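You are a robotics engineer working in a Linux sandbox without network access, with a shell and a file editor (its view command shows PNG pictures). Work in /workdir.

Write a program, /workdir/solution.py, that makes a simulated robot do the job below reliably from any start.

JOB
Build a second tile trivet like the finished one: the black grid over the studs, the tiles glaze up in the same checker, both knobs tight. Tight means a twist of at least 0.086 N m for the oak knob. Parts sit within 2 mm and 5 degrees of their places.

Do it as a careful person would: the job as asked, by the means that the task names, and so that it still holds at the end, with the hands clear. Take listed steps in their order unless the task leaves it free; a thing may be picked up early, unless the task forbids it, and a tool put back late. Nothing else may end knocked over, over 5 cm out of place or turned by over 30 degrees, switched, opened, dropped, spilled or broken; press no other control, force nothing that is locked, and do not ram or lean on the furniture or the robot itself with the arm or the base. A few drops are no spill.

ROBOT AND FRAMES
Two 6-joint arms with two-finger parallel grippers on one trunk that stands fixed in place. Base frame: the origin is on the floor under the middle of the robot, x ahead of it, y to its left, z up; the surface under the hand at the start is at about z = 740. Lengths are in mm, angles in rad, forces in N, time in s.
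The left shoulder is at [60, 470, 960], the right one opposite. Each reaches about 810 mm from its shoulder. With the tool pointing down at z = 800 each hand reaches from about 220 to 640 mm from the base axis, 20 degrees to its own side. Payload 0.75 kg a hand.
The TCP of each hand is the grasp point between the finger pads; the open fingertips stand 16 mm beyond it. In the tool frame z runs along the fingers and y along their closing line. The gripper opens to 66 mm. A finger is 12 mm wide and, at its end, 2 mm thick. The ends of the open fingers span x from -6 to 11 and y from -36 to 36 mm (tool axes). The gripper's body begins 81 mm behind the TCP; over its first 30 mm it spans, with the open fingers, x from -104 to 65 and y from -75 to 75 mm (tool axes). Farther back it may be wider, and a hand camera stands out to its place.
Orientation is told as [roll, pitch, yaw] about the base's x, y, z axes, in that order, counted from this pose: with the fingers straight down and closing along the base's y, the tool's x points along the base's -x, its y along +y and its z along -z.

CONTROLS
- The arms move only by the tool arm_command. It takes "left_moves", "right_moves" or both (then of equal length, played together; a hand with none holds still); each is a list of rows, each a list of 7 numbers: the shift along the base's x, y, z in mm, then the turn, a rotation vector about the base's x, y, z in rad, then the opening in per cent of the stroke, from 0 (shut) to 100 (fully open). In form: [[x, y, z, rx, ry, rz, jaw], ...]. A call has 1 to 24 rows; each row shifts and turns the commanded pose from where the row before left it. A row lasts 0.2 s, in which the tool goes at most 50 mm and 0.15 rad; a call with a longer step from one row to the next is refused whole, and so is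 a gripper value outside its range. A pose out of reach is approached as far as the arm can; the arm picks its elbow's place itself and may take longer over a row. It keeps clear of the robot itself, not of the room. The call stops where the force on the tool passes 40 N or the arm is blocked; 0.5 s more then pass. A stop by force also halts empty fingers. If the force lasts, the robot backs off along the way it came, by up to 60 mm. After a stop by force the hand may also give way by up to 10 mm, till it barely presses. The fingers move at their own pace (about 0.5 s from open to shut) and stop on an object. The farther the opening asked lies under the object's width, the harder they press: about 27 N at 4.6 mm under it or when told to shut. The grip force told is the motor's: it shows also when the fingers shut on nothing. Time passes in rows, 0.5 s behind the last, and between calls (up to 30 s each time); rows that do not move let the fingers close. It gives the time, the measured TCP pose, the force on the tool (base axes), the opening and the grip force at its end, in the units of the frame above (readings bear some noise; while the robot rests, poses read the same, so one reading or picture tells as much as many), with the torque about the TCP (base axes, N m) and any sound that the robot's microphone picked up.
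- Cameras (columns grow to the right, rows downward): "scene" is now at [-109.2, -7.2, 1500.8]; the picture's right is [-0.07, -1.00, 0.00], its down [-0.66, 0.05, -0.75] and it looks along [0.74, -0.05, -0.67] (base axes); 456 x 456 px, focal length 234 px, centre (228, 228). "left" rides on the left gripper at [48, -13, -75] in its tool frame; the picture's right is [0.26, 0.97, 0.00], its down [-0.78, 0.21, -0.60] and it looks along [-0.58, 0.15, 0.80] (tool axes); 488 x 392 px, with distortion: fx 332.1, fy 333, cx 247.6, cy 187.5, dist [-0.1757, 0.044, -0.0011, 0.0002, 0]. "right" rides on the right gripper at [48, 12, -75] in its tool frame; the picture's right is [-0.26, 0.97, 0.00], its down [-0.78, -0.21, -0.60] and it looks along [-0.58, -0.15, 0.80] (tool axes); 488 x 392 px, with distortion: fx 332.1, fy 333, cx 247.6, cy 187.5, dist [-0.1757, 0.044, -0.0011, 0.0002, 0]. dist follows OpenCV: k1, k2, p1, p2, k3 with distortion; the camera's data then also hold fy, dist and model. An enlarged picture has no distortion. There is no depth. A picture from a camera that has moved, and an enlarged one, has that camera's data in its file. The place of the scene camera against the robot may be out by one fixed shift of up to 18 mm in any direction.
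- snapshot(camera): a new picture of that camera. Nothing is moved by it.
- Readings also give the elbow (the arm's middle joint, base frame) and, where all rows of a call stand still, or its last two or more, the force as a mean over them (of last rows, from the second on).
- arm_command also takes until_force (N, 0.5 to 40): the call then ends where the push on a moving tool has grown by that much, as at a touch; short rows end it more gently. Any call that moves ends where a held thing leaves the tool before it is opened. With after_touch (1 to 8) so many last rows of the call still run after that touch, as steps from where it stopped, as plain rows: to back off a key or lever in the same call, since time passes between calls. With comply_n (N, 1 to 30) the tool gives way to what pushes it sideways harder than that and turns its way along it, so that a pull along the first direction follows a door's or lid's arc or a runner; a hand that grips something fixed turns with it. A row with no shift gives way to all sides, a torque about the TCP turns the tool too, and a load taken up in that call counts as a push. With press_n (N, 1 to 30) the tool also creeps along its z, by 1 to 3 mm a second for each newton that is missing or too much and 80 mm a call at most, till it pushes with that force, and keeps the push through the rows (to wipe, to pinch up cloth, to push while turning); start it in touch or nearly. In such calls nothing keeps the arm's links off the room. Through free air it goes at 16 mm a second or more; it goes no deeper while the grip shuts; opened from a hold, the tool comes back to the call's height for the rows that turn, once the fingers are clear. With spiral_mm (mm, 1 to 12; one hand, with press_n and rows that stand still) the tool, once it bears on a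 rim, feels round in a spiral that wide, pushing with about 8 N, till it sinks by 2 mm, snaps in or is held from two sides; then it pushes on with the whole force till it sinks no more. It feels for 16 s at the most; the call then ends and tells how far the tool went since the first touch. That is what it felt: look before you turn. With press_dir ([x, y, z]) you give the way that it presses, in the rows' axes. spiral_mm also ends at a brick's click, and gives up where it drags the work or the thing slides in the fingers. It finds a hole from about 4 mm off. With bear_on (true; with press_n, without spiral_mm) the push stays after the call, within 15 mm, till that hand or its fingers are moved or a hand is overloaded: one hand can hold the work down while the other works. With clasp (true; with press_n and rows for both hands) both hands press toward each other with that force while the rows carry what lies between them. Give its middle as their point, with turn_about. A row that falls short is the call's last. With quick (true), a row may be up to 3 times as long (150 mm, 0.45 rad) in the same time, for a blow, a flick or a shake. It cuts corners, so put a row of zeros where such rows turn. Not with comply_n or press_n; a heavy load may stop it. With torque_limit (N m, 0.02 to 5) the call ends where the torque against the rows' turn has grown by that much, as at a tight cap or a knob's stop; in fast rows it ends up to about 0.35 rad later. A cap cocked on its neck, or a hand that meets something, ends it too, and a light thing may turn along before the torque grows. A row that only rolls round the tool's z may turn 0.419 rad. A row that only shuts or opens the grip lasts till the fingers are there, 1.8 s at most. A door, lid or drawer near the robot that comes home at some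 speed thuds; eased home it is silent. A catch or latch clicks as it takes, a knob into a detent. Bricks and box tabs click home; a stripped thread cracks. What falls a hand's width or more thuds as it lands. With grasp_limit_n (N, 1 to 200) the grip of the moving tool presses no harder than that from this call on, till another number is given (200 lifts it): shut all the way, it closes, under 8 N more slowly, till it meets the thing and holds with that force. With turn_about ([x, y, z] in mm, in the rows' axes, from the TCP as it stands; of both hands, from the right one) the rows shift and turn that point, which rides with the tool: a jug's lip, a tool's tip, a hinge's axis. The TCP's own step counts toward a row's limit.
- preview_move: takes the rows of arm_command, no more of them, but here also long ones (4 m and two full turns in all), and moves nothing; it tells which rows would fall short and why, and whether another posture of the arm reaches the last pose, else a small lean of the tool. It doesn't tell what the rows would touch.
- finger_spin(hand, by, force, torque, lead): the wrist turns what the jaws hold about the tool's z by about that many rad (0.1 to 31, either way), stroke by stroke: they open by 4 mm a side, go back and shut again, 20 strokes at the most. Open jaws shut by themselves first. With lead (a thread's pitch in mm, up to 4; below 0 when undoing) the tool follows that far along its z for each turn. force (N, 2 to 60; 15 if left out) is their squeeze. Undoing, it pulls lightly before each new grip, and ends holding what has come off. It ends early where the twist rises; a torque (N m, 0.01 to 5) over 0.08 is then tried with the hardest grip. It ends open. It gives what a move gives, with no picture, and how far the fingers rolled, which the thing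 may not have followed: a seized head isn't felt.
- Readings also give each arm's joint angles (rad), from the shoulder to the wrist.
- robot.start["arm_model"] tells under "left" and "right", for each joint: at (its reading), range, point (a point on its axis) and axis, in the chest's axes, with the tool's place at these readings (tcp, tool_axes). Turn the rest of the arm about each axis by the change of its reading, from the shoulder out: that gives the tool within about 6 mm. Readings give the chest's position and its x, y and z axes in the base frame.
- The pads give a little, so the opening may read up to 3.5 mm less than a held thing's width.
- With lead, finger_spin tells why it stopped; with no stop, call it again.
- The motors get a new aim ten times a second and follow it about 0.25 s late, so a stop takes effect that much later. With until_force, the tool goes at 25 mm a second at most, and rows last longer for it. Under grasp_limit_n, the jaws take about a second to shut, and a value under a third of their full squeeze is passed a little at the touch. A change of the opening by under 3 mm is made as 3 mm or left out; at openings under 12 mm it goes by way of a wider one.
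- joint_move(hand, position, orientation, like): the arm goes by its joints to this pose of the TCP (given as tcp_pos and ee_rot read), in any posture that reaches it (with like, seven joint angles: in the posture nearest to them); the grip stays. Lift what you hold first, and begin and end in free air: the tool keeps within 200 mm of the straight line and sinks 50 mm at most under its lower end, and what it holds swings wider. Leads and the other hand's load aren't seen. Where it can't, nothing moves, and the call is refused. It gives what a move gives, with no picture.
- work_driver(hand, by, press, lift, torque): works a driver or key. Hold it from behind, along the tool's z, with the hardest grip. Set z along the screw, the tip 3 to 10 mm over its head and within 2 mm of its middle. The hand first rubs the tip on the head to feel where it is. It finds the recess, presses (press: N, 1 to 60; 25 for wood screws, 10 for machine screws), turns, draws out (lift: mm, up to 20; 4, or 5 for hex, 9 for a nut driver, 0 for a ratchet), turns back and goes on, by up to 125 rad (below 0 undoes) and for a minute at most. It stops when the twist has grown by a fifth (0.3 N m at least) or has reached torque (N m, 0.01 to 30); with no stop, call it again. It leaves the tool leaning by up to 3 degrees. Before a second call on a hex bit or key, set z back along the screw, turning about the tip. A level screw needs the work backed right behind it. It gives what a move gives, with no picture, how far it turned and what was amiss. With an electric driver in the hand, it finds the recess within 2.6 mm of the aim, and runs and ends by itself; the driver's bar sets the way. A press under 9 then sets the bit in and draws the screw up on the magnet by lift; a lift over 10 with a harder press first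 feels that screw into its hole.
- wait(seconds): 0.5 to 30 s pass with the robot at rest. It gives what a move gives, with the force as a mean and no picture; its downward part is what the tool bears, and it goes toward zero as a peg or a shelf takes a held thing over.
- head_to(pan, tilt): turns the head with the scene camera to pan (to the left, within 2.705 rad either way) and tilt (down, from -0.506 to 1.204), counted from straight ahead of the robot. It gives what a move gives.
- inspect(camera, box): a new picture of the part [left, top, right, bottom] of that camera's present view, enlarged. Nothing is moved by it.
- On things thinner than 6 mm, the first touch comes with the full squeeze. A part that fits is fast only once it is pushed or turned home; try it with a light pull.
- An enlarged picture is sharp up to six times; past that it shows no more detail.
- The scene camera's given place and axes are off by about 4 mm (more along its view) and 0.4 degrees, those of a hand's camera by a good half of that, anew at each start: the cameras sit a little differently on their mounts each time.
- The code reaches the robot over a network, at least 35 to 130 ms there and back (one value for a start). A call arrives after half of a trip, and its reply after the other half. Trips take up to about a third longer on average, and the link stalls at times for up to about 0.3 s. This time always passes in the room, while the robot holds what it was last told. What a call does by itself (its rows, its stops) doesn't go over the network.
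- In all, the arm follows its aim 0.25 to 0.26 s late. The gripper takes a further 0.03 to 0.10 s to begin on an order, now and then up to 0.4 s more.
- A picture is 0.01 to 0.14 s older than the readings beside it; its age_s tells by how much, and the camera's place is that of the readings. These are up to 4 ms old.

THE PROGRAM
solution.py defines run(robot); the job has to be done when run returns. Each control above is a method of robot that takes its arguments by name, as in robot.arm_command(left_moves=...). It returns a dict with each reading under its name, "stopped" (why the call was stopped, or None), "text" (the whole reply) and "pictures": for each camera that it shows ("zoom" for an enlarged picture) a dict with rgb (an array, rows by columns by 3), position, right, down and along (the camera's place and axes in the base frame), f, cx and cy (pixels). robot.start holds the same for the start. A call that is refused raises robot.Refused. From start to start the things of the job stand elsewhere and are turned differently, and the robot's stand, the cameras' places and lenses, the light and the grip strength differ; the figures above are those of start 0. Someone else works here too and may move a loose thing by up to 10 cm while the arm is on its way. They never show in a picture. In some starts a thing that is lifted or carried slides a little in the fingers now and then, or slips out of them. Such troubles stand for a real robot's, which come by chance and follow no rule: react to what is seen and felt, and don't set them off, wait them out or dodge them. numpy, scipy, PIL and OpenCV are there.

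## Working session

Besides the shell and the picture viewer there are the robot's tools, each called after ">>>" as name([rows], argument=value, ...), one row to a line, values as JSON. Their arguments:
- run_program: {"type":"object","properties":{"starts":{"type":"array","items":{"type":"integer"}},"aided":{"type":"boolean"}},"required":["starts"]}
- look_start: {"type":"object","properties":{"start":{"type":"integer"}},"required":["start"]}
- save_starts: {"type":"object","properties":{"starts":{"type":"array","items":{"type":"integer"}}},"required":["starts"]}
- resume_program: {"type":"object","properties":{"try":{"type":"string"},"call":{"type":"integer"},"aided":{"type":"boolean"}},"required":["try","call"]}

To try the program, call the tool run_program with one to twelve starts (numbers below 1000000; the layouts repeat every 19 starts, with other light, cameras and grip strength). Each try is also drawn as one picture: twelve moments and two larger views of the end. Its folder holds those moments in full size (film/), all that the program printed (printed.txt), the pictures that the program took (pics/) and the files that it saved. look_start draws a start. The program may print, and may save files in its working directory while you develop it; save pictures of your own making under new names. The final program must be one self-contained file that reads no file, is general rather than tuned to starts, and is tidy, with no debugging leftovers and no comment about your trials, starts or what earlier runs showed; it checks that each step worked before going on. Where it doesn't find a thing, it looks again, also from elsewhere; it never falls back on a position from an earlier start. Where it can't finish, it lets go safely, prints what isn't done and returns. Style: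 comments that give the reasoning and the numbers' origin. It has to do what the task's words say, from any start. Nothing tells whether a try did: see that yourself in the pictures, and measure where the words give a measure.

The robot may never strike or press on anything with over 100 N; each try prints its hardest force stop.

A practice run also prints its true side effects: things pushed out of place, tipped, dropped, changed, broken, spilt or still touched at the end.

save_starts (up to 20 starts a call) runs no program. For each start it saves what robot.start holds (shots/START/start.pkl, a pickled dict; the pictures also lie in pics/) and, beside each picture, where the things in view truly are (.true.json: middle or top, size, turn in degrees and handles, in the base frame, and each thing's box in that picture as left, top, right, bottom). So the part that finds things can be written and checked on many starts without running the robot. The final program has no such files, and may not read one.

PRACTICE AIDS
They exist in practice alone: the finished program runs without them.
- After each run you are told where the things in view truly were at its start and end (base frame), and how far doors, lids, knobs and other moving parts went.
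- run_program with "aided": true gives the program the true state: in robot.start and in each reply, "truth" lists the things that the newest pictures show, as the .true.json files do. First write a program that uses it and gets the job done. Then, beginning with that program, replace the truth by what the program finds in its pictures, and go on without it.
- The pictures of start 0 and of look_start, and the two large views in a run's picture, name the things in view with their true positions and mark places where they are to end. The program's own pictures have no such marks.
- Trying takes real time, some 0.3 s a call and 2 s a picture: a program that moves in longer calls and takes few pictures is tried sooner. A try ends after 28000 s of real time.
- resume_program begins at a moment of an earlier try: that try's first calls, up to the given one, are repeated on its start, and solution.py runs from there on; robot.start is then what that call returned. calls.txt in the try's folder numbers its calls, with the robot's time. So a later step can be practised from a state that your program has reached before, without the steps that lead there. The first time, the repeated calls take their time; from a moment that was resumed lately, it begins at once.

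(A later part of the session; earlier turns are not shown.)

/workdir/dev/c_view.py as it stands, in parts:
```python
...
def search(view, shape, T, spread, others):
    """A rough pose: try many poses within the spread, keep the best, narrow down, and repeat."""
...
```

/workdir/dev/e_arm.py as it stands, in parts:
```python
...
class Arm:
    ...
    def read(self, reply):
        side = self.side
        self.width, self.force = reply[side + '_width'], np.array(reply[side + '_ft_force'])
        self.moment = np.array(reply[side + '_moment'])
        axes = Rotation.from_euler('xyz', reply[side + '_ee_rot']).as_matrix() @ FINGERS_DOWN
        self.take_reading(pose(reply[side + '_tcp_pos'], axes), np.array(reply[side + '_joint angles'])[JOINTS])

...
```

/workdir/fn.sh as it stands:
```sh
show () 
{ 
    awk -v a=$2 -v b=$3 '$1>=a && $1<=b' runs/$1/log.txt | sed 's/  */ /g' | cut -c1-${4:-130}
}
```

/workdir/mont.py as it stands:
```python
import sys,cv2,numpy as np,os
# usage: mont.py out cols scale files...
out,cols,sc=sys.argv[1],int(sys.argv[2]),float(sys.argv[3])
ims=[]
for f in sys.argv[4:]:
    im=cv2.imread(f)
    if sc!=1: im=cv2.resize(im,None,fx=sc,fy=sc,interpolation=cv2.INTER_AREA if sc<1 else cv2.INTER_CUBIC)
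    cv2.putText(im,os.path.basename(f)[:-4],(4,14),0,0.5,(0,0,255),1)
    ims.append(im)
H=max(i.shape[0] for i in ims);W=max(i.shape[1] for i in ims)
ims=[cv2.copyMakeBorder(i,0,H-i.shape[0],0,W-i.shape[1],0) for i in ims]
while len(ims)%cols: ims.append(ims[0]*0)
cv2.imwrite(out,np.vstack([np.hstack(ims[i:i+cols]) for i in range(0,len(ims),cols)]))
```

```bash
cd /workdir && ls runs/036_start33/d02[3-5]*.jpg && python3 mont.py /tmp/m.png 2 1.2 runs/036_start33/d0234.jpg runs/036_start33/d0238.jpg runs/036_start33/d0241.jpg; grep -h "slide_in:" runs/036_start*/log.txt | wc -l; python3 - <<'E'
import re,glob
rows=[]
for f in sorted(glob.glob('/workdir/runs/03[456]_start*/log.txt')):
    L=open(f).read().split('\n')
    held=None
    for i,l in enumerate(L):
        m=re.search(r'see (green|cream) .* held \[\s*([-\d.]+)\s+([-\d.]+)\s+([-\d.]+)\s*\] yaw\S+ tilt([\d.]+)',l)
        if m: held=[float(x) for x in m.groups()[1:]]
        m=re.search(r'grab (\w+) (\w+) tilt(-?\d+)',l)
        if m: g=m.groups()
        if 'slide_in:' in l and held:
            nxt=[x for x in L[i:i+7] if 'see grid' in x]
            rows.append((f.split('/')[3],l.split()[0],g,held,l.split('slide_in:')[1],nxt[0].split('see grid')[1][:16] if nxt else ''))
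print(len(rows))
for r in rows:
    if r[0].startswith('036') : print(*r)
E
```

```text
runs/036_start33/d0231.jpg
runs/036_start33/d0234.jpg
runs/036_start33/d0238.jpg
runs/036_start33/d0241.jpg
runs/036_start33/d0251.jpg
runs/036_start33/d0254.jpg
92
92
036_start23 111 ('left', 'green', '0') [1.5, 0.1, 22.7, 177.6]  True [0.22 0.45 0.55]  0.90 d0.9/0.1 [
036_start23 136 ('left', 'cream', '-0') [3.5, 0.1, 21.0, 179.3]  True [-0.34 -0.19  0.98]  0.93 d0.5/0.4 [
036_start23 156 ('left', 'cream', '-10') [5.2, 0.1, 21.3, 169.7]  True [-0.76  0.47  0.88]  0.95 d0.7/0.1 [
036_start23 177 ('left', 'green', '-10') [7.7, 0.1, 21.7, 170.3]  True [-0.54  0.63  0.58]  0.96 d0.5/0.1 [
036_start23 202 ('left', 'green', '-10') [6.8, -0.6, 22.7, 169.7]  True [-0.98 -0.3  -0.61]  0.99 d0.1/0.0 [
036_start23 224 ('left', 'green', '-19') [7.2, -0.1, 20.0, 160.7]  True [-0.39 -0.51  1.8 ]  1.00 d0.3/0.2 [
036_start23 251 ('left', 'cream', '-20') [8.7, -0.1, 21.9, 159.2]  True [-0.34 -0.21  0.16]  0.97 d0.5/0.1 [
036_start23 272 ('left', 'cream', '-29') [9.4, -0.1, 19.1, 152.0]  True [0.42 0.1  2.1 ]  0.97 d0.6/0.2 [
036_start23 298 ('left', 'green', '-29') [9.9, -0.1, 21.4, 150.8]  False [-0.59  0.31  3.77]  0.97 d0.4/0.1 [
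036_start23 305 ('left', 'green', '-29') [10.0, -0.2, 21.5, 150.5]  True [0.18 0.34 0.36]  0.99 d0.3/0.1 [
036_start24 145 ('left', 'green', '0') [2.7, 0.4, 22.3, 177.8]  True [ 0.52  0.5  -0.08]  0.86 d1.6/0.2 [
036_start24 166 ('left', 'cream', '-0') [5.0, 0.0, 20.5, 179.2]  True [-0.35  0.82  1.16]  0.97 d1.1/0.1 [
036_start24 190 ('left', 'cream', '3') [5.7, 0.1, 21.1, 169.8]  True [-0.59  0.56  0.79]  0.96 d1.5/0.2 [
036_start24 211 ('left', 'green', '-10') [6.7, 0.2, 22.9, 169.4]  True [-0.22  0.28 -0.79]  0.96 d0.3/0.0 [
036_start24 233 ('left', 'green', '-10') [5.6, -0.2, 20.5, 169.4]  True [-0.23 -0.42  1.14]  0.98 d0.2/0.1 [
036_start24 259 ('left', 'green', '-19') [9.5, -0.7, 21.6, 158.6]  True [0.05 0.04 0.46]  0.98 d0.4/0.0 [
036_start24 281 ('left', 'cream', '-20') [8.8, -0.0, 19.4, 160.8]  True [-0.74 -0.65  2.16]  0.98 d0.6/0.1 [
036_start24 306 ('left', 'cream', '-9') [10.2, -0.1, 20.9, 151.4]  True [-0.69 -0.58  0.06]  0.76 d0.4/0.1 [
036_start24 328 ('left', 'green', '-29') [10.5, 0.1, 20.1, 152.0]  True [-0.71 -0.75  0.77]  0.98 d0.3/0.1 [
036_start25 93 ('left', 'green', '0') [3.7, -0.2, 23.8, 178.1]  True [ 0.28  1.03 -0.21]  0.99 d2.5/0.2 [
036_start25 127 ('left', 'cream', '0') [3.9, 0.3, 24.1, 179.1]  True [-0.87  0.44  0.38]  0.90 d3.7/0.4 [
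036_start25 150 ('left', 'cream', '-0') [4.1, -0.0, 20.7, 179.5]  True [-0.26 -0.83  2.23]  0.92 d2.6/0.3 [
036_start25 173 ('left', 'green', '-10') [6.1, -0.5, 20.6, 170.4]  True [-1.08 -0.02  1.9 ]  0.98 d1.4/0.2 [
036_start25 193 ('left', 'green', '-10') [4.9, -0.7, 24.1, 169.9]  True [-0.07 -0.21 -0.99]  0.94 d1.3/0.1 [
036_start25 216 ('left', 'green', '-20') [9.5, 0.1, 17.8, 160.1]  True [-0.65  0.57  3.47]  0.40 d0.0/0.0 [
036_start26 97 ('left', 'green', '0') [2.9, 0.0, 21.5, 178.8]  True [ 0.02 -0.18  0.12]  0.99 d0.4/0.1 [
036_start26 117 ('left', 'cream', '0') [3.2, -0.0, 23.4, 179.0]  True [ 0.42  0.26 -0.21]  0.99 d0.6/0.1 [
036_start26 136 ('left', 'cream', '0') [4.5, 0.1, 23.7, 179.6]  True [-0.62 -0.28  0.62]  0.87 d0.9/0.2 [
036_start26 164 ('left', 'green', '-0') [4.9, 0.3, 20.6, 178.1]  True [-0.51  0.44  1.2 ]  0.93 d0.3/0.1 [
036_start26 186 ('left', 'green', '0') [4.9, 0.3, 21.5, 178.3]  True [-0.68  0.37  0.48]  0.97 d0.2/0.0 [
036_start26 210 ('left', 'green', '-10') [5.2, 0.2, 19.6, 169.3]  True [0.31 0.42 2.55]  0.93 d1.0/0.5 [
036_start26 235 ('left', 'cream', '-10') [6.1, 0.2, 21.5, 170.0]  True [-0.83 -0.78  0.41]  1.00 d0.2/0.0 [
036_start26 256 ('left', 'cream', '-1') [9.2, 0.1, 21.1, 162.2]  True [-0.64 -0.64  0.72]  0.90 d0.5/0.1 [
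036_start26 280 ('left', 'green', '-19') [9.4, 0.1, 18.5, 160.7]  True [-0.8  -0.75  2.87]  0.98 d0.3/0.0 [
036_start30 98 ('left', 'green', '0') [4.6, 0.1, 20.4, 178.9]  True [0.2  0.36 1.61]  0.99 d0.8/0.1 [
036_start30 124 ('left', 'cream', '-0') [1.4, 0.2, 22.7, 177.6]  True [ 0.75 -0.32 -0.05]  1.00 d0.4/0.1 [
036_start30 145 ('left', 'cream', '0') [4.2, -0.0, 20.6, 179.3]  True [-1.24  0.15  2.02]  0.92 d1.3/0.2 [
036_start30 166 ('left', 'green', '0') [1.8, 0.0, 21.0, 177.4]  True [0.27 0.71 2.  ]  0.99 d0.9/0.1 [
036_start30 191 ('left', 'green', '6') [2.1, -0.2, 20.5, 171.4]  True [ 0.85 -1.01  2.02]  0.99 d1.7/0.1 [
036_start30 212 ('left', 'green', '-10') [6.2, 0.2, 19.9, 168.7]  True [-0.4   0.31  2.28]  0.94 d0.5/0.1 [
036_start30 234 ('left', 'cream', '-10') [5.7, 0.0, 21.7, 170.1]  True [-0.59  0.61  0.78]  0.98 d0.1/0.1 [
036_start30 258 ('left', 'cream', '-10') [6.4, -0.0, 21.7, 170.3]  True [-0.51 -0.57  0.45]  0.96 d0.3/0.1 [
036_start30 284 ('left', 'green', '-19') [8.6, -0.5, 21.1, 158.7]  True [-0.54 -0.6   0.59]  1.00 d0.8/0.1 [
036_start31 161 ('left', 'green', '0') [4.6, -0.0, 22.7, 179.5]  True [ 0.92  0.67 -0.24]  0.99 d0.8/0.1 [
036_start31 182 ('left', 'cream', '0') [1.9, 0.0, 23.2, 177.4]  True [1.03 0.4  0.09]  0.99 d0.7/0.0 [
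036_start31 201 ('left', 'cream', '0') [4.8, 0.1, 23.3, 179.2]  True [-0.72  0.6  -0.06]  0.93 d0.5/0.1 [
036_start31 236 ('left', 'green', '-10') [6.0, -0.2, 21.3, 168.6]  True [-0.42 -0.54  0.33]  0.99 d0.4/0.1 [
036_start31 258 ('left', 'green', '-10') [7.6, -0.3, 24.1, 169.8]  True [-0.84 -0.15 -1.27]  0.98 d0.3/0.1 [
036_start31 280 ('left', 'green', '-10') [7.6, -0.3, 25.0, 168.5]  True [-0.31 -0.44 -0.86]  0.99 d0.9/0.1 [
036_start31 353 ('left', 'cream', '-10') [6.6, 0.1, 21.3, 169.9]  True [-0.61 -0.65  0.39]  1.00 d0.8/0.1 [
036_start31 375 ('left', 'cream', '-19') [9.1, 0.0, 19.6, 160.5]  True [-0.6  -0.66  1.89]  0.93 d0.7/0.1 [
036_start31 400 ('left', 'green', '-29') [10.3, -0.0, 19.7, 151.3]  True [-0.77 -0.76  0.98]  1.00 d0.9/0.2 [
036_start33 112 ('left', 'green', '0') [3.0, 0.5, 24.8, 177.7]  True [ 0.8   0.37 -1.1 ]  0.88 d3.0/0.2 [
036_start33 136 ('left', 'cream', '-10') [5.5, 0.1, 22.6, 169.7]  True [-0.46 -0.07 -0.22]  0.98 d1.7/0.2 [
036_start33 160 ('left', 'cream', '-10') [5.2, 0.1, 20.0, 170.1]  True [-0.53  0.67  1.99]  0.96 d1.3/0.1 [
036_start33 183 ('left', 'green', '-10') [5.4, -0.2, 20.0, 168.7]  True [ 0.08 -0.22  2.16]  1.00 d1.3/0.2 [
036_start33 208 ('left', 'green', '-10') [5.9, -0.2, 23.1, 169.3]  False [-2.81 -2.92  4.87]  0.89 d0.8/0.1 [
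036_start33 216 ('left', 'green', '-10') [6.2, -0.2, 22.8, 169.0]  True [-0.27 -0.37 -0.44]  0.98 d0.6/0.1 [
036_start33 238 ('left', 'green', '-19') [9.0, -0.6, 19.6, 158.2]  True [-0.46  0.9   1.83]  0.19 d0.0/0.0 [
036_start34 154 ('left', 'green', '0') [4.3, 0.2, 21.1, 178.4]  True [-0.43 -1.02  0.81]  0.96 d0.7/0.2 [
036_start34 176 ('left', 'cream', '-10') [6.7, -0.1, 21.5, 170.4]  True [-0.59 -0.66  0.62]  0.96 d1.4/0.1 [
036_start34 195 ('left', 'cream', '-10') [6.3, 0.1, 22.1, 170.3]  True [-0.76 -0.73  0.21]  0.98 d1.4/0.1 [
036_start34 221 ('left', 'green', '-20') [8.6, -0.5, 18.4, 159.6]  False [-0.24 -0.01  3.75]  0.91 d0.5/0.1 [
036_start34 228 ('left', 'green', '-20') [8.6, -0.5, 18.4, 159.4]  True [-0.41 -0.24  3.67]  0.96 d1.3/0.1 [
036_start34 250 ('left', 'green', '-19') [8.8, -0.0, 18.5, 160.2]  True [-0.35  0.57  3.08]  0.98 d1.7/0.2 [
036_start34 270 ('left', 'green', '-19') [9.6, -0.2, 25.9, 158.2]  True [-0.62 -0.7   0.71]  0.98 d1.8/0.2 [
036_start34 297 ('left', 'cream', '-29') [10.8, -0.0, 17.8, 151.8]  False [-0.53 -0.67  3.75]  0.93 d1.7/0.4 [
036_start34 305 ('left', 'cream', '-29') [10.8, 0.0, 17.9, 152.1]  False [-0.38  0.4   3.8 ]  0.91 d2.1/0.4 [
036_start34 313 ('left', 'cream', '-29') [10.7, -0.0, 18.0, 152.4]  True [-0.57 -0.62  3.7 ]  0.92 d0.6/0.2 [
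036_start34 358 ('right', 'cream', '-10') [6.5, -0.1, 20.6, 169.9]  True [-0.6   0.63  1.45]  1.00 d0.8/0.1 [
036_start34 405 ('right', 'green', '-19') [6.4, -0.1, 25.0, 160.8]  True [-0.32  0.4   0.1 ]  0.93 d0.6/0.1 [
036_start35 168 ('left', 'green', '0') [4.3, 0.2, 22.4, 179.2]  True [0.44 0.52 0.1 ]  0.99 d0.9/0.0 [
036_start35 188 ('left', 'cream', '0') [3.9, 0.1, 22.8, 179.3]  True [ 0.33 -0.6   0.03]  0.99 d1.6/0.2 [
036_start35 209 ('left', 'cream', '0') [4.3, 0.1, 22.5, 179.3]  True [-1.08  0.3   0.27]  0.94 d1.8/0.2 [
036_start35 232 ('left', 'green', '-10') [4.7, 0.2, 21.4, 169.8]  True [-0.55  0.63  0.6 ]  0.96 d1.4/0.2 [
036_start35 254 ('left', 'green', '-10') [5.3, 0.4, 22.7, 169.2]  True [-0.19  0.69 -0.72]  0.98 d0.8/0.1 [
036_start35 280 ('left', 'green', '-10') [8.7, -0.3, 17.5, 170.4]  False [-0.9   1.58  4.45]  1.00 d0.3/0.1 [
036_start35 287 ('left', 'green', '-10') [8.6, -0.3, 17.6, 170.5]  False [-1.47  1.59  4.26]  1.00 d0.6/0.1 [
036_start35 297 ('left', 'green', '-10') [8.5, -0.2, 17.6, 171.1]  False [-1.12  1.58  4.5 ]  0.97 d0.8/0.1 [
036_start35 319 ('left', 'cream', '-10') [5.6, 0.2, 21.8, 169.9]  True [ 0.53  0.41 -0.02]  0.98 d0.5/0.1 [
036_start35 342 ('left', 'cream', '-19') [8.6, 0.0, 19.9, 161.3]  True [-0.31 -0.43  1.83]  0.92 d0.6/0.1 [
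036_start35 368 ('left', 'green', '-29') [10.9, -0.5, 18.5, 150.6]  True [-0.3   0.89  2.54]  1.00 d2.9/0.4 [
036_start35 428 ('right', 'green', '-19') [9.3, -0.0, 21.5, 160.6]  True [0.34 0.02 0.66]  0.95 d0.8/0.0 [
036_start36 96 ('left', 'green', '-10') [6.1, -0.2, 21.3, 168.9]  True [-0.13 -0.33  0.57]  0.99 d1.0/0.1 [
036_start36 116 ('left', 'cream', '-20') [8.0, -0.0, 22.0, 160.5]  True [-0.43 -0.51 -0.34]  0.95 d0.9/0.1 [
036_start36 136 ('left', 'cream', '-20') [8.3, -0.1, 24.5, 159.3]  True [-0.39 -0.4  -0.31]  0.97 d0.4/0.1 [
036_start36 157 ('left', 'green', '-29') [11.1, 0.2, 22.2, 150.5]  True [-0.02  0.04  0.57]  0.92 d0.3/0.1 [
036_start36 189 ('left', 'green', '-29') [11.1, 0.0, 19.8, 151.9]  True [-0.66 -0.55  1.19]  0.97 d0.8/0.1 [
036_start36 229 ('right', 'green', '-0') [3.1, 0.3, 22.5, 179.8]  True [-0.57 -0.82  0.01]  1.00 d0.8/0.1 [
036_start36 273 ('right', 'cream', '-19') [7.2, -0.1, 21.6, 161.0]  True [-0.27  0.39  0.15]  0.98 d1.4/0.2 [
036_start36 318 ('right', 'cream', '0') [4.1, -0.0, 24.2, 179.0]  True [0.45 0.63 0.04]  1.00 d0.7/0.1 [
036_start36 366 ('right', 'green', '-10') [4.4, 0.4, 22.1, 170.4]  True [-0.67  0.23 -0.03]  1.00 d0.7/0.1 [
```

View /tmp/m.png

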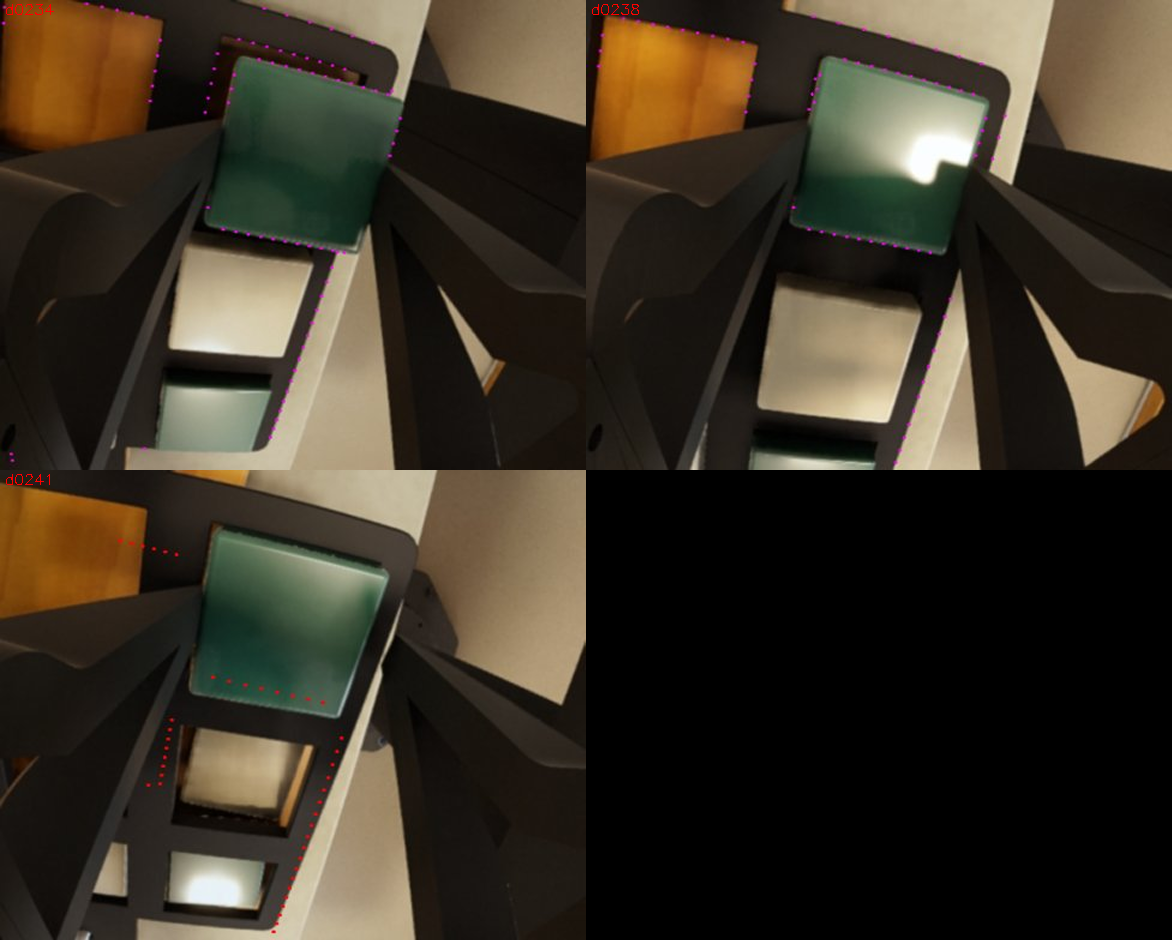

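```bash
cd /workdir && cat > lowest.py <<'E'
import re,glob,sys,numpy as np
rows=[]
for f in sorted(sum((glob.glob(f'/workdir/runs/{r}_start*/log.txt') for r in sys.argv[1:]),[])):
    L=open(f).read().split('\n'); g=None
    for i,l in enumerate(L):
        m=re.search(r'grab (\w+) (green|cream) tilt',l)
        if m:
            s=[x for x in L[i:i+3] if 'settle' in x]
            g=None
            if s:
                mm=re.search(r'(True|False) miss\[\s*([-\d.]+)\s+([-\d.]+)\s+([-\d.]+)',s[0])
                if mm: g=[float(x) for x in mm.groups()[1:]]
        m=re.search(r'see (green|cream) .* held \[\s*([-\d.]+)\s+([-\d.]+)\s+([-\d.]+)\s*\] yaw\S+ tilt([\d.]+)',l)
        if m and g:
            # logged pose is the tool in the tile's frame
            x,y,z,t=[float(v) for v in m.groups()[1:]]; a=np.radians(180-t)
            rows.append((180-t,x,z,g[2],f.split('/')[3],l.split()[0])); g=None
R=np.array([r[:4] for r in rows])
a=np.radians(R[:,0])
# tool origin at (x,z) in the tile's frame; tool z points down and back, tool x likewise
for sgn in (1,):
    tipz=lambda c: R[:,2]-16*np.cos(a)-c*np.sin(a)
    tipx=R[:,1]-16*np.sin(a)*1+0
    low=np.minimum(tipz(-1.35),tipz(8.5)); mid=tipz(3.6)
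for lo,hi in((0,5),(5,15),(15,25),(25,40)):
    k=(R[:,0]>=lo)&(R[:,0]<hi)
    print(lo,hi,k.sum(),'mid %.1f sd %.1f'%(mid[k].mean(),mid[k].std()),'low',np.percentile(low[k],[0,10,50,90,100]).round(1),'settle z %.1f sd %.1f'%(R[k,3].mean(),R[k,3].std()),'mid-settle %.1f sd %.1f'%((mid-R[:,3])[k].mean(),(mid-R[:,3])[k].std()))
for r,l in zip(rows,low):
    if l<2.5 or l>9: print(r,round(l,1))
E
python3 lowest.py 033 034 035 036; cat dev/d_belief.py | sed -n 40,100p
```

```text
0 5 65 mid 7.0 sd 1.5 low [ 4.3  5.   7.   8.9 10.3] settle z 0.6 sd 1.3 mid-settle 6.4 sd 1.3
5 15 92 mid 5.8 sd 1.5 low [-0.1  3.1  4.9  6.7  9.5] settle z 0.7 sd 1.2 mid-settle 5.1 sd 1.4
15 25 54 mid 4.5 sd 1.8 low [0.1 0.7 2.9 4.6 8.3] settle z 0.6 sd 1.1 mid-settle 3.9 sd 1.4
25 40 25 mid 3.9 sd 1.8 low [-1.  -0.3  1.2  3.3  8. ] settle z 0.9 sd 1.2 mid-settle 3.0 sd 1.5
(1.1999999999999886, 1.8, 26.4, 1.8, '033_start0', '181') 10.2
(20.30000000000001, 9.4, 19.8, 0.7, '033_start0', '344') 1.8
(20.5, 9.1, 19.8, 0.4, '033_start0', '507') 1.8
(20.5, 9.2, 19.3, -0.4, '033_start0', '579') 1.3
(19.599999999999994, 10.3, 18.9, -0.4, '033_start1', '162') 1.0
(19.599999999999994, 10.1, 19.2, 0.4, '033_start1', '182') 1.3
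(28.5, 10.6, 18.2, 0.2, '033_start1', '205') 0.1
(28.5, 10.1, 19.3, 0.9, '033_start1', '224') 1.2
(20.30000000000001, 10.0, 19.9, -0.1, '033_start1', '267') 1.9
(18.900000000000006, 9.8, 19.9, -0.2, '033_start1', '395') 2.0
(19.30000000000001, 10.5, 18.0, -2.2, '033_start2', '175') 0.1
(20.30000000000001, 7.7, 18.5, -0.8, '033_start2', '258') 0.5
(19.900000000000006, 9.8, 19.4, 1.7, '033_start2', '390') 1.5
(28.69999999999999, 10.7, 19.1, 0.1, '033_start2', '412') 1.0
(28.5, 11.4, 18.1, 0.2, '033_start2', '432') -0.0
(19.30000000000001, 11.1, 18.5, -1.8, '033_start2', '754') 0.6
(10.300000000000011, 6.5, 19.6, -1.8, '033_start2', '862') 2.3
(1.0, 2.6, 26.1, 2.2, '033_start3', '155') 10.0
(19.69999999999999, 9.4, 19.1, -0.4, '033_start3', '202') 1.2
(20.099999999999994, 8.4, 19.3, 0.8, '033_start3', '221') 1.4
(28.30000000000001, 10.6, 17.7, -0.4, '033_start3', '242') -0.4
(28.599999999999994, 10.9, 17.1, -0.5, '033_start3', '265') -1.0
(0.9000000000000057, 3.2, 26.2, 2.0, '033_start3', '340') 10.1
(28.30000000000001, 10.4, 20.4, 2.1, '035_start0', '317') 2.3
(28.69999999999999, 9.0, 20.4, 1.2, '035_start0', '385') 2.3
(20.0, 8.8, 20.3, -0.1, '035_start0', '440') 2.4
(28.599999999999994, 10.1, 19.9, 0.7, '035_start0', '530') 1.8
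(20.400000000000006, 10.2, 20.3, 0.3, '035_start1', '261') 2.3
(28.5, 11.7, 18.9, 0.3, '035_start1', '313') 0.8
(28.599999999999994, 11.5, 19.2, 1.4, '035_start1', '378') 1.1
(0.19999999999998863, 2.0, 25.6, 2.4, '035_start10', '290') 9.6
(28.599999999999994, 10.2, 18.3, 0.3, '035_start2', '351') 0.2
(28.5, 10.9, 18.1, -0.5, '035_start6', '434') -0.0
(0.5999999999999943, 5.0, 26.4, 0.6, '035_start7', '300') 10.3
(19.5, 9.0, 19.9, 1.1, '035_start7', '470') 2.0
(6.5, -0.6, 26.0, 1.7, '035_start8', '454') 9.1
(1.0, 3.9, 26.4, -0.0, '035_start9', '80') 10.3
(19.900000000000006, 9.5, 19.2, -0.3, '035_start9', '432') 1.3
(28.400000000000006, 9.4, 19.0, 0.4, '036_start23', '264') 0.9
(19.400000000000006, 8.8, 19.3, -0.2, '036_start24', '274') 1.4
(28.30000000000001, 10.5, 20.2, 1.3, '036_start24', '321') 2.1
(19.5, 9.5, 18.1, -1.5, '036_start25', '208') 0.2
(10.400000000000006, 5.4, 19.5, -1.0, '036_start26', '201') 2.2
(19.69999999999999, 9.4, 18.5, -0.5, '036_start26', '272') 0.6
(9.699999999999989, 5.8, 26.7, 1.0, '036_start31', '293') 9.5
(19.599999999999994, 9.2, 19.5, 0.4, '036_start31', '366') 1.6
(28.69999999999999, 10.2, 19.8, -0.1, '036_start31', '389') 1.7
(20.599999999999994, 8.8, 19.7, 0.3, '036_start33', '231') 1.7
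(20.30000000000001, 8.7, 18.9, -0.4, '036_start34', '209') 0.9
(20.80000000000001, 8.9, 18.6, -0.1, '036_start34', '243') 0.6
(28.5, 10.8, 17.6, -0.5, '036_start34', '285') -0.5
(10.199999999999989, 8.3, 17.2, -1.6, '036_start35', '271') -0.1
(19.19999999999999, 8.9, 19.9, 0.0, '036_start35', '335') 2.0
(28.900000000000006, 11.0, 18.6, 0.0, '036_start35', '358') 0.5
(28.599999999999994, 11.1, 19.3, 2.0, '036_start36', '182') 1.2
(28.69999999999999, 10.2, 20.1, 1.4, '036_start36', '292') 2.0
(34.19999999999999, 9.9, 20.1, 4.7, '036_start36', '339') 2.1
            errors = gain @ twist_between(inv(camera.pose) @ part.pose, fitted)
            for frame in self.frames:
                frame.correct(errors[frame.span])
        self.cov -= gain @ (spread - fitted_cov) @ gain.T
        self.cov = (self.cov + self.cov.T) / 2


class Body:
    """A camera or a part: a frame that stands in the room or rides on another."""

    def __init__(self, belief, local, sigmas, parent=None, shape=None):
        self.belief, self.local, self.parent, self.shape = belief, local, parent, shape
        self.span = belief.add(self, sigmas)

    @property
    def pose(self):
        return self.local if self.parent is None else self.parent.pose @ self.local

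    @property
    def position(self):
        return self.pose[:3, 3]

    def correct(self, twist):
        self.local = nudged(self.local, twist)

    def motion(self):
        """How each error in the filter shifts (at the base's origin) and turns this frame."""
        if self.parent is None:
            axes, motion = np.eye(3), np.zeros((6, len(self.belief.cov)))
        else:
            axes, motion = self.parent.pose[:3, :3], self.parent.motion()
        motion[:, self.span] = np.block([[axes, skew(self.position) @ axes], [0 * axes, axes]])
        return motion

    def put(self, T, sigmas, parent=None):
        """Start anew from the pose T, riding on parent; the sigmas count in the parent's axes."""
        self.parent, self.local = parent, T if parent is None else inv(parent.pose) @ T
        self.belief.blur(self.span, sigmas, keep=0.0)

    def loosen(self, sigmas):
        self.belief.blur(self.span, sigmas)

    def fit(self, view, camera, others=()):
        """Match this part in a picture, where the others may hide it; nothing is taken over yet."""
        T, slope = self.belief.relation(camera, self)
        blockers = [(other.shape, inv(camera.pose) @ other.pose) for other in others if other is not self]
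        return match(view, self.shape, T, slope @ self.belief.cov @ slope.T, blockers)

    def see(self, view, camera, others=(), needed=0.55):
        """Match this part in a picture and take the fit over, if enough of the outline lies on edges."""
        fitted, cov, self.support = self.fit(view, camera, others)
        if self.support >= needed:
            self.belief.measure(camera, self, fitted, cov)
        return self.support >= needed


def lying(shift, yaw, height=0.3, tilt=0.002):
    """The sigmas of something that lies on a level surface."""
    return [shift, shift, height, tilt, tilt, yaw]
```

```bash
cd /workdir && sed -i 's/-c\*np.sin(a)/+c*np.sin(a)/; s/if l<2.5 or l>9/if l<2.6 or l>10/' lowest.py && python3 lowest.py 033 034 035 036; cat dev/x_slide.py; python3 - <<'E'
# how far do held tiles slide between looks?
import re,glob,numpy as np
out=[]
for f in sorted(glob.glob('/workdir/runs/0[123]*_start*/log.txt')):
    last=None
    for l in open(f):
        if ' grab ' in l or 'release' in l or 'slide_in:' in l: last=None
        if 'grip: 0' in l: last='new'
        m=re.search(r'see (green|cream) (\S+) d(\S+)/(\S+) held \[\s*([-\d.]+)\s+([-\d.]+)\s+([-\d.]+)\s*\] yaw\S+ tilt([\d.]+)',l)
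        if m and last=='new' and (float(m[3])>4.2 or float(m[4])>4): out.append(f.split('/')[3]+l.rstrip()[:100])
        if m: last=None
print(len(out)); print('\n'.join(out[-25:]))
E
grep -l "left the tool\|slipped" runs/03[3-6]*/log.txt; grep -h "left the tool\|slipped out" runs/03[3-6]*/log.txt | cut -c1-120
```

```text
0 5 65 mid 7.1 sd 1.5 low [ 4.5  5.   7.2  9.1 10.4] settle z 0.6 sd 1.3 mid-settle 6.5 sd 1.3
5 15 92 mid 7.0 sd 1.5 low [ 1.2  4.3  6.1  7.7 10.7] settle z 0.7 sd 1.2 mid-settle 6.3 sd 1.4
15 25 54 mid 6.9 sd 1.8 low [ 2.5  3.2  5.2  7.1 10.6] settle z 0.6 sd 1.1 mid-settle 6.3 sd 1.4
25 40 25 mid 7.3 sd 1.9 low [ 2.4  3.1  4.6  6.8 11.5] settle z 0.9 sd 1.2 mid-settle 6.5 sd 1.4
(1.1999999999999886, 1.8, 26.4, 1.8, '033_start0', '181') 10.4
(19.30000000000001, 10.5, 18.0, -2.2, '033_start2', '175') 2.5
(1.0, 2.6, 26.1, 2.2, '033_start3', '155') 10.1
(28.599999999999994, 10.9, 17.1, -0.5, '033_start3', '265') 2.4
(0.9000000000000057, 3.2, 26.2, 2.0, '033_start3', '340') 10.2
(0.5999999999999943, 5.0, 26.4, 0.6, '035_start7', '300') 10.4
(1.0, 3.9, 26.4, -0.0, '035_start9', '80') 10.4
(10.199999999999989, 6.2, 26.2, -3.3, '035_start9', '379') 10.2
(19.5, 9.5, 18.1, -1.5, '036_start25', '208') 2.6
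(9.699999999999989, 5.8, 26.7, 1.0, '036_start31', '293') 10.7
(20.30000000000001, 9.1, 25.9, 1.7, '036_start34', '263') 10.4
(19.099999999999994, 6.4, 26.2, 2.0, '036_start34', '398') 10.6
(10.199999999999989, 8.3, 17.2, -1.6, '036_start35', '271') 1.2
(29.19999999999999, 11.6, 26.1, 2.4, '036_start36', '205') 11.5
G = GRID_TOP
VAR = {'A': (.11, -2.5, 2.5, [(5, G + .5, .11), (3, 0, .06), (1, -3, 0)]),
       'B': (.13, -4, 3.5, [(-4, G - 2, .13), (3, G - 3, .13), (2, 0, .06), (1, -3, 0)]),
       'C': (.11, -4, 2.5, [(-3, G - 1, .11), (4, G - 1.5, .11), (3, 0, .06), (1, -3, 0)]),
       'D': (.13, -5, 3.5, [(-5, G - 4, .13), (2, G - 5, .13), (0, -3, 0)])}
LOG['k'] = 0; LOG['most'] = 560
def slide_in(s, seat):
    arm = s.held.arm
    def stage(*place): return s.tool_for(dipped(arm, s.grid.pose @ seat, *place))
    LOG['k'] += 1; names = ('ABCD' * 9)[LOG['k'] % 4:][:7]
    for n, v in enumerate(names):
        dip, sh, h, rest = VAR[v]
        arm.move(stage(sh, G + 10, dip), 12)
        if n == 0: s.look_over()
        P0 = s.grid.position.copy(); H0 = s.piece.local.copy()
        arm.settle(stage(sh, G + h, dip), 1.3)
        way = arm.way_through([stage(*p) for p in rest], 2)
        s.held = s.held._replace(goal=None)
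        arm.follow(way); F = arm.force
        corner = np.copysign((1, 1, 0), -apply(inv(s.grid.pose @ seat), arm.pivots[1])) + UP
        B = inv(s.grid.pose @ seat) @ s.piece.pose
        s.touched(); s.look_over(); L = inv(s.grid.pose @ seat) @ s.piece.pose; d = twist_between(H0, s.piece.local)
        say('X', v, arm.side[0], seat[:2, 3].round(), f"read {(B[:3,3]*corner).round(1)} seen {(L[:3,3]*corner).round(1)} t{np.degrees(tilt_of(L)):.1f} push {norm(s.grid.position-P0):.1f} slid {norm(d[:3]):.1f}/{np.degrees(norm(d[3:])):.1f} F{F.round()}", true_near(s.piece.position, ' tile'))
        if n >= 3 and L[2, 3] < 3.5: return
        arm.move(raised(arm.pose, 13), 5)
Job.slide_in = slide_in
def stop(s): raise SystemExit
Job.screw_knob = stop
20
012_start5 114   209   see cream 0.78 d2.5/7.1 held [ 4.4 -0.3 23.2] yaw-179.6 tilt173.0
013_start5 165   303   see green 0.91 d7.4/6.7 held [ 4.6 -1.6 28.1] yaw-179.4 tilt166.9
013_start5 232   428   see green 0.73 d6.3/0.9 held [ 6.6 -3.9 24.7] yaw-179.3 tilt161.1
014_start10 142   238   see green 0.90 d6.8/1.4 held [ 7.8  0.1 18.5] yaw179.8 tilt178.7
015_start10 227   376   see cream 0.90 d1.5/6.4 held [ 8.6 -1.4 19.1] yaw-178.9 tilt164.4
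015_start5 258   451   see cream 1.00 d5.8/1.7 held [12.2  0.1 26.5] yaw-180.0 tilt158.6
023_start20 367   566   see green 0.86 d0.3/8.5 held [ 3.6  1.6 22.8] yaw-179.6 tilt175.8
023_start20 395   612   see green 0.90 d4.7/0.8 held [ 6.6  0.4 24.7] yaw-179.9 tilt169.7
023_start21 465   813   see green 0.97 d4.0/9.6 held [ 6.1  1.5 24.4] yaw179.5 tilt170.4
026_start22 327   611   see green 0.86 d5.4/10.4 held [ 6.1 -1.3 20.6] yaw-179.4 tilt177.3
026_start22 571   960   see cream 1.00 d2.2/11.6 held [ 5.1 -0.2 19.8] yaw179.9 tilt168.4
028_start4  46   199   see green 0.94 d1.8/10.7 held [ 3.4  0.4 23.3] yaw-179.3 tilt178.9
033_start0 314   624   see green 0.86 d3.2/9.0 held [ 4.9 -0.1 21.8] yaw-178.0 tilt178.6
035_start8 298   553   see green 0.89 d4.3/0.6 held [ 1.5 -0.1 25.4] yaw179.9 tilt169.7
035_start9  80   175   see green 0.89 d5.1/1.0 held [ 3.9  0.3 26.4] yaw-180.0 tilt179.0
035_start9 379   728   see cream 0.86 d6.7/0.6 held [ 6.2  0.  26.2] yaw179.9 tilt169.8
036_start31 293   618   see cream 0.91 d4.4/0.4 held [ 5.8  0.1 26.7] yaw179.7 tilt170.3
036_start36 129   281   see cream 1.00 d4.4/0.8 held [ 8.1  0.  24.3] yaw-179.7 tilt160.0
036_start36 205   475   see green 1.00 d4.9/0.8 held [11.6 -0.1 26.1] yaw-180.0 tilt150.8
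036_start36 339   808   see green 1.00 d2.3/8.8 held [ 9.9  1.2 20.1] yaw174.6 tilt145.8
runs/033_start2/log.txt
runs/036_start31/log.txt
runs/036_start35/log.txt
1575  5612     >> arm_command stopped in row 8 (right hand): the held thing left the tool; the commanded pose is now the
 297   625     >> arm_command stopped in row 1 (left hand): the held thing left the tool; the commanded pose is now the 
 297   625     TROUBLE the left arm stopped: stopped in row 1 (left hand): the held thing left the tool; the commanded p
 619  1209     >> arm_command stopped in row 6 (right hand): the held thing left the tool; the commanded pose is now the
```

```bash
cd /workdir && . ./fn.sh; show 036_start35 596 668 170 | cut -c1-170; echo; show 036_start36 157 172 170 | grep -v "see grid"; echo;  show 036_start25 93 108 170| grep -v "see grid"; echo; show 036_start35 368 383 170 | grep -v "see grid"
```

```text
 596 1178 roll: 0.04 False lag 0.040 M0.06 w26.8 at[374.3 -79.5 792. ]
 599 1182 twist: 0.099 last 0.102 tilt 0.2
 600 1183 roll: 0.04 False lag 0.042 M0.06 w26.6 at[374.4 -80. 792. ]
 603 1187 twist: 0.081 last 0.089 tilt 0.4
 604 1188 roll: 0.04 False lag 0.048 M0.15 w26.2 at[374.8 -80.6 791.8]
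 607 1192 twist: 0.118 last 0.121 tilt 0.4
 608 1193 roll: 0.04 False lag 0.043 M0.01 w25.6 at[374.9 -81.3 791.9]
 611 1197 twist: 0.048 last 0.041 tilt 0.5
 612 1198 roll: 0.04 False lag 0.045 M0.06 w25.2 at[374.9 -81.8 791.8]
 615 1202 twist: 0.094 last 0.101 tilt 0.6
 616 1204 grip: 41 -> 40.2
 617 1205 roll: -0.33 False lag 0.019 M-0.07 w40.2 at[371.5 -78. 792.6]
 618 1206 grip: 0 -> 28.1
 619 1209 >> arm_command stopped in row 6 (right hand): the held thing left the tool; the commanded pose is now the measured one
 619 1209 roll: 3.30 True lag -0.004 M0.0 w0.0 at[378.2 -83.5 792.6]
 620 1210 roll: 0.04 False lag 0.009 M0.04 w0.0 at[378. -83.7 792.5]
 623 1214 twist: 0.017 last 0.024 tilt 0.6
 624 1215 roll: 0.04 False lag 0.007 M0.06 w0.0 at[377.7 -84. 792.4]
 627 1219 twist: 0.064 last 0.067 tilt 0.6
 628 1220 roll: 0.04 False lag 0.005 M0.0 w0.0 at[377.5 -84.1 792.6]
 631 1224 twist: -0.004 last -0.001 tilt 0.8
 632 1225 roll: 0.04 False lag 0.017 M0.16 w0.0 at[377.5 -84.1 792.5]
 635 1229 twist: 0.114 last 0.101 tilt 0.7
 636 1230 roll: 0.04 False lag 0.014 M0.19 w0.0 at[377.4 -84.3 792.3]
 639 1234 twist: 0.115 last 0.122 tilt 0.6
 640 1235 roll: 0.04 False lag 0.019 M0.23 w0.0 at[377.1 -84.6 792.4]
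 643 1239 twist: 0.126 last 0.119 tilt 0.7
 644 1240 roll: 0.04 False lag 0.023 M0.16 w0.0 at[377.1 -84.7 792.4]
 647 1244 twist: 0.119 last 0.110 tilt 0.7
 648 1245 roll: 0.04 False lag 0.020 M0.17 w0.0 at[377.1 -84.8 792.4]
 651 1249 twist: 0.133 last 0.139 tilt 0.7
 652 1251 grip: 41 -> 40.0
 653 1253 roll: -1.15 False lag -0.009 M-0.1 w40.0 at[379. -84.5 793.7]
 655 1256 settle: False miss[ 7.3 -4.8 -2. ] [ 0. -0.2 -0.8] F[ 9. 4. -6.]
 657 1258 grip: 0 -> 0.0
 657 1258 TROUBLE a knob has come off its stud
 658 1260 release at [378.6 -79.5 764. ] yaw139.9 tilt0.6
 659 1261 grip: 38 -> 37.9
 660 1263 take_stock 

 157 340 see green 1.00 d0.7/0.4 held [11.1 0.2 22.2] yaw179.5 tilt150.5
 157 340 slide_in: True [-0.02 0.04 0.57]
 157 340 release at [465.5 2.9 760.8] yaw89.4 tilt0.2
 158 341 grip: 48 -> 47.8
 160 344 check hand (1, -1) False 0.96 xy0.9 z-1.3 t4.7 y-0.0 
 160 344 TROUBLE a tile does not lie flat in its pocket
 160 344 take_stock 
 171 348 check head (-1, -1) False 0.44 xy4.5 z0.4 t7.4 y0.8 
 171 348 check head (-1, 0) False 0.91 xy4.9 z-1.1 t3.4 y-0.1 
 171 348 check head (-1, 1) False 0.47 xy10.7 z2.4 t2.1 y-0.4 
 171 348 check head (0, -1) False 0.87 xy5.2 z-1.3 t3.0 y0.2 
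 171 348 check head (0, 0) False 0.40 xy6.6 z2.5 t2.1 y-0.3 
 171 348 check head (0, 1) True 1.00 xy0.5 z0.4 t1.0 y-0.6 
 171 348 check head (1, -1) True 0.99 xy0.7 z0.1 t2.8 y0.8 
 171 348 check head (1, 0) True 1.00 xy0.8 z1.0 t1.4 y0.2 
 171 348 check head (1, 1) True 1.00 xy0.7 z0.7 t3.3 y0.1 
 171 348 take_stock: edge 304.0 on True filled 4 loose g[537 274 745]0.98 c[599 120 746]0.97 g[610 268 747]0.95 g[605 194 747]0.93 c[523 125 747]0.85 k[ 454 -553 739]0.97
 171 348 gather 5
 171 348 gather: g[537 274 752]t0 c[599 120 753]t0 g[610 268 753]t0 g[605 194 754]t0 c[523 125 754]t0
 171 348 set_tile (0, 0)

 93 175 see green 0.98 d1.1/0.6 held [ 3.7 -0.2 23.8] yaw179.4 tilt178.1
 93 175 slide_in: True [ 0.28 1.03 -0.21]
 93 175 release at [310.5 73. 759.6] yaw0.7 tilt0.9
 94 177 grip: 48 -> 47.9
 96 179 check hand (1, 1) False 0.84 xy2.8 z2.6 t0.7 y-0.2 
 96 179 TROUBLE a tile does not lie flat in its pocket
 96 179 take_stock 
 107 182 check head (-1, -1) False 0.33 xy4.6 z0.6 t2.4 y-0.2 
 107 182 check head (-1, 0) False 0.91 xy4.4 z-0.7 t3.4 y0.2 
 107 182 check head (-1, 1) False 0.22 xy15.8 z1.8 t8.0 y-0.3 
 107 182 check head (0, -1) False 0.96 xy5.7 z-0.1 t2.4 y0.5 
 107 182 check head (0, 0) False 0.27 xy15.0 z1.9 t8.0 y0.9 
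 107 182 check head (0, 1) False 0.98 xy4.9 z0.6 t3.3 y0.4 
 107 182 check head (1, -1) False 0.27 xy4.4 z0.5 t9.3 y-0.5 
 107 182 check head (1, 0) False 0.94 xy4.5 z-0.8 t2.8 y0.1 
 107 182 check head (1, 1) True 0.98 xy1.0 z0.1 t1.1 y-0.0 
 107 182 take_stock: edge 258.0 on True filled 1 loose c[388 233 746]0.98 c[462 233 746]0.95 g[539 307 746]0.95 c[581 241 748]0.93 c[462 307 747]0.93 g[388 307 746]0.91 g
 107 182 gather 8

 368 721 see green 0.98 d0.2/0.2 held [10.9 -0.5 18.5] yaw-179.5 tilt150.6
 368 721 slide_in: True [-0.3 0.89 2.54]
 368 721 release at [421.6 -19.8 763. ] yaw95.1 tilt0.3
 369 723 grip: 48 -> 47.7
 371 726 check hand (-1, -1) False 0.97 xy2.5 z2.0 t4.6 y-0.7 
 371 726 TROUBLE a tile does not lie flat in its pocket
 371 726 take_stock 
 382 730 check head (-1, -1) False 0.89 xy0.9 z-0.1 t8.6 y-0.7 
 382 730 check head (-1, 0) True 1.00 xy0.3 z0.5 t0.3 y0.1 
 382 730 check head (-1, 1) True 0.87 xy0.2 z0.4 t0.4 y0.4 
 382 730 check head (0, -1) True 1.00 xy1.4 z0.3 t0.6 y-0.1 
 382 730 check head (0, 0) True 0.98 xy0.8 z0.9 t0.2 y-0.1 
 382 730 check head (0, 1) True 1.00 xy1.2 z1.0 t0.7 y0.0 
 382 730 check head (1, -1) True 0.99 xy1.6 z-0.1 t2.8 y0.2 
 382 730 check head (1, 0) True 1.00 xy1.3 z0.3 t0.8 y0.5 
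 382 730 check head (1, 1) True 0.98 xy1.5 z0.2 t0.6 y0.7 
 382 730 take_stock: edge 258.0 on True filled 8 loose k[ 507 -403 738]0.96 k[ 387 -395 741]0.94
 382 730 gather 1
```

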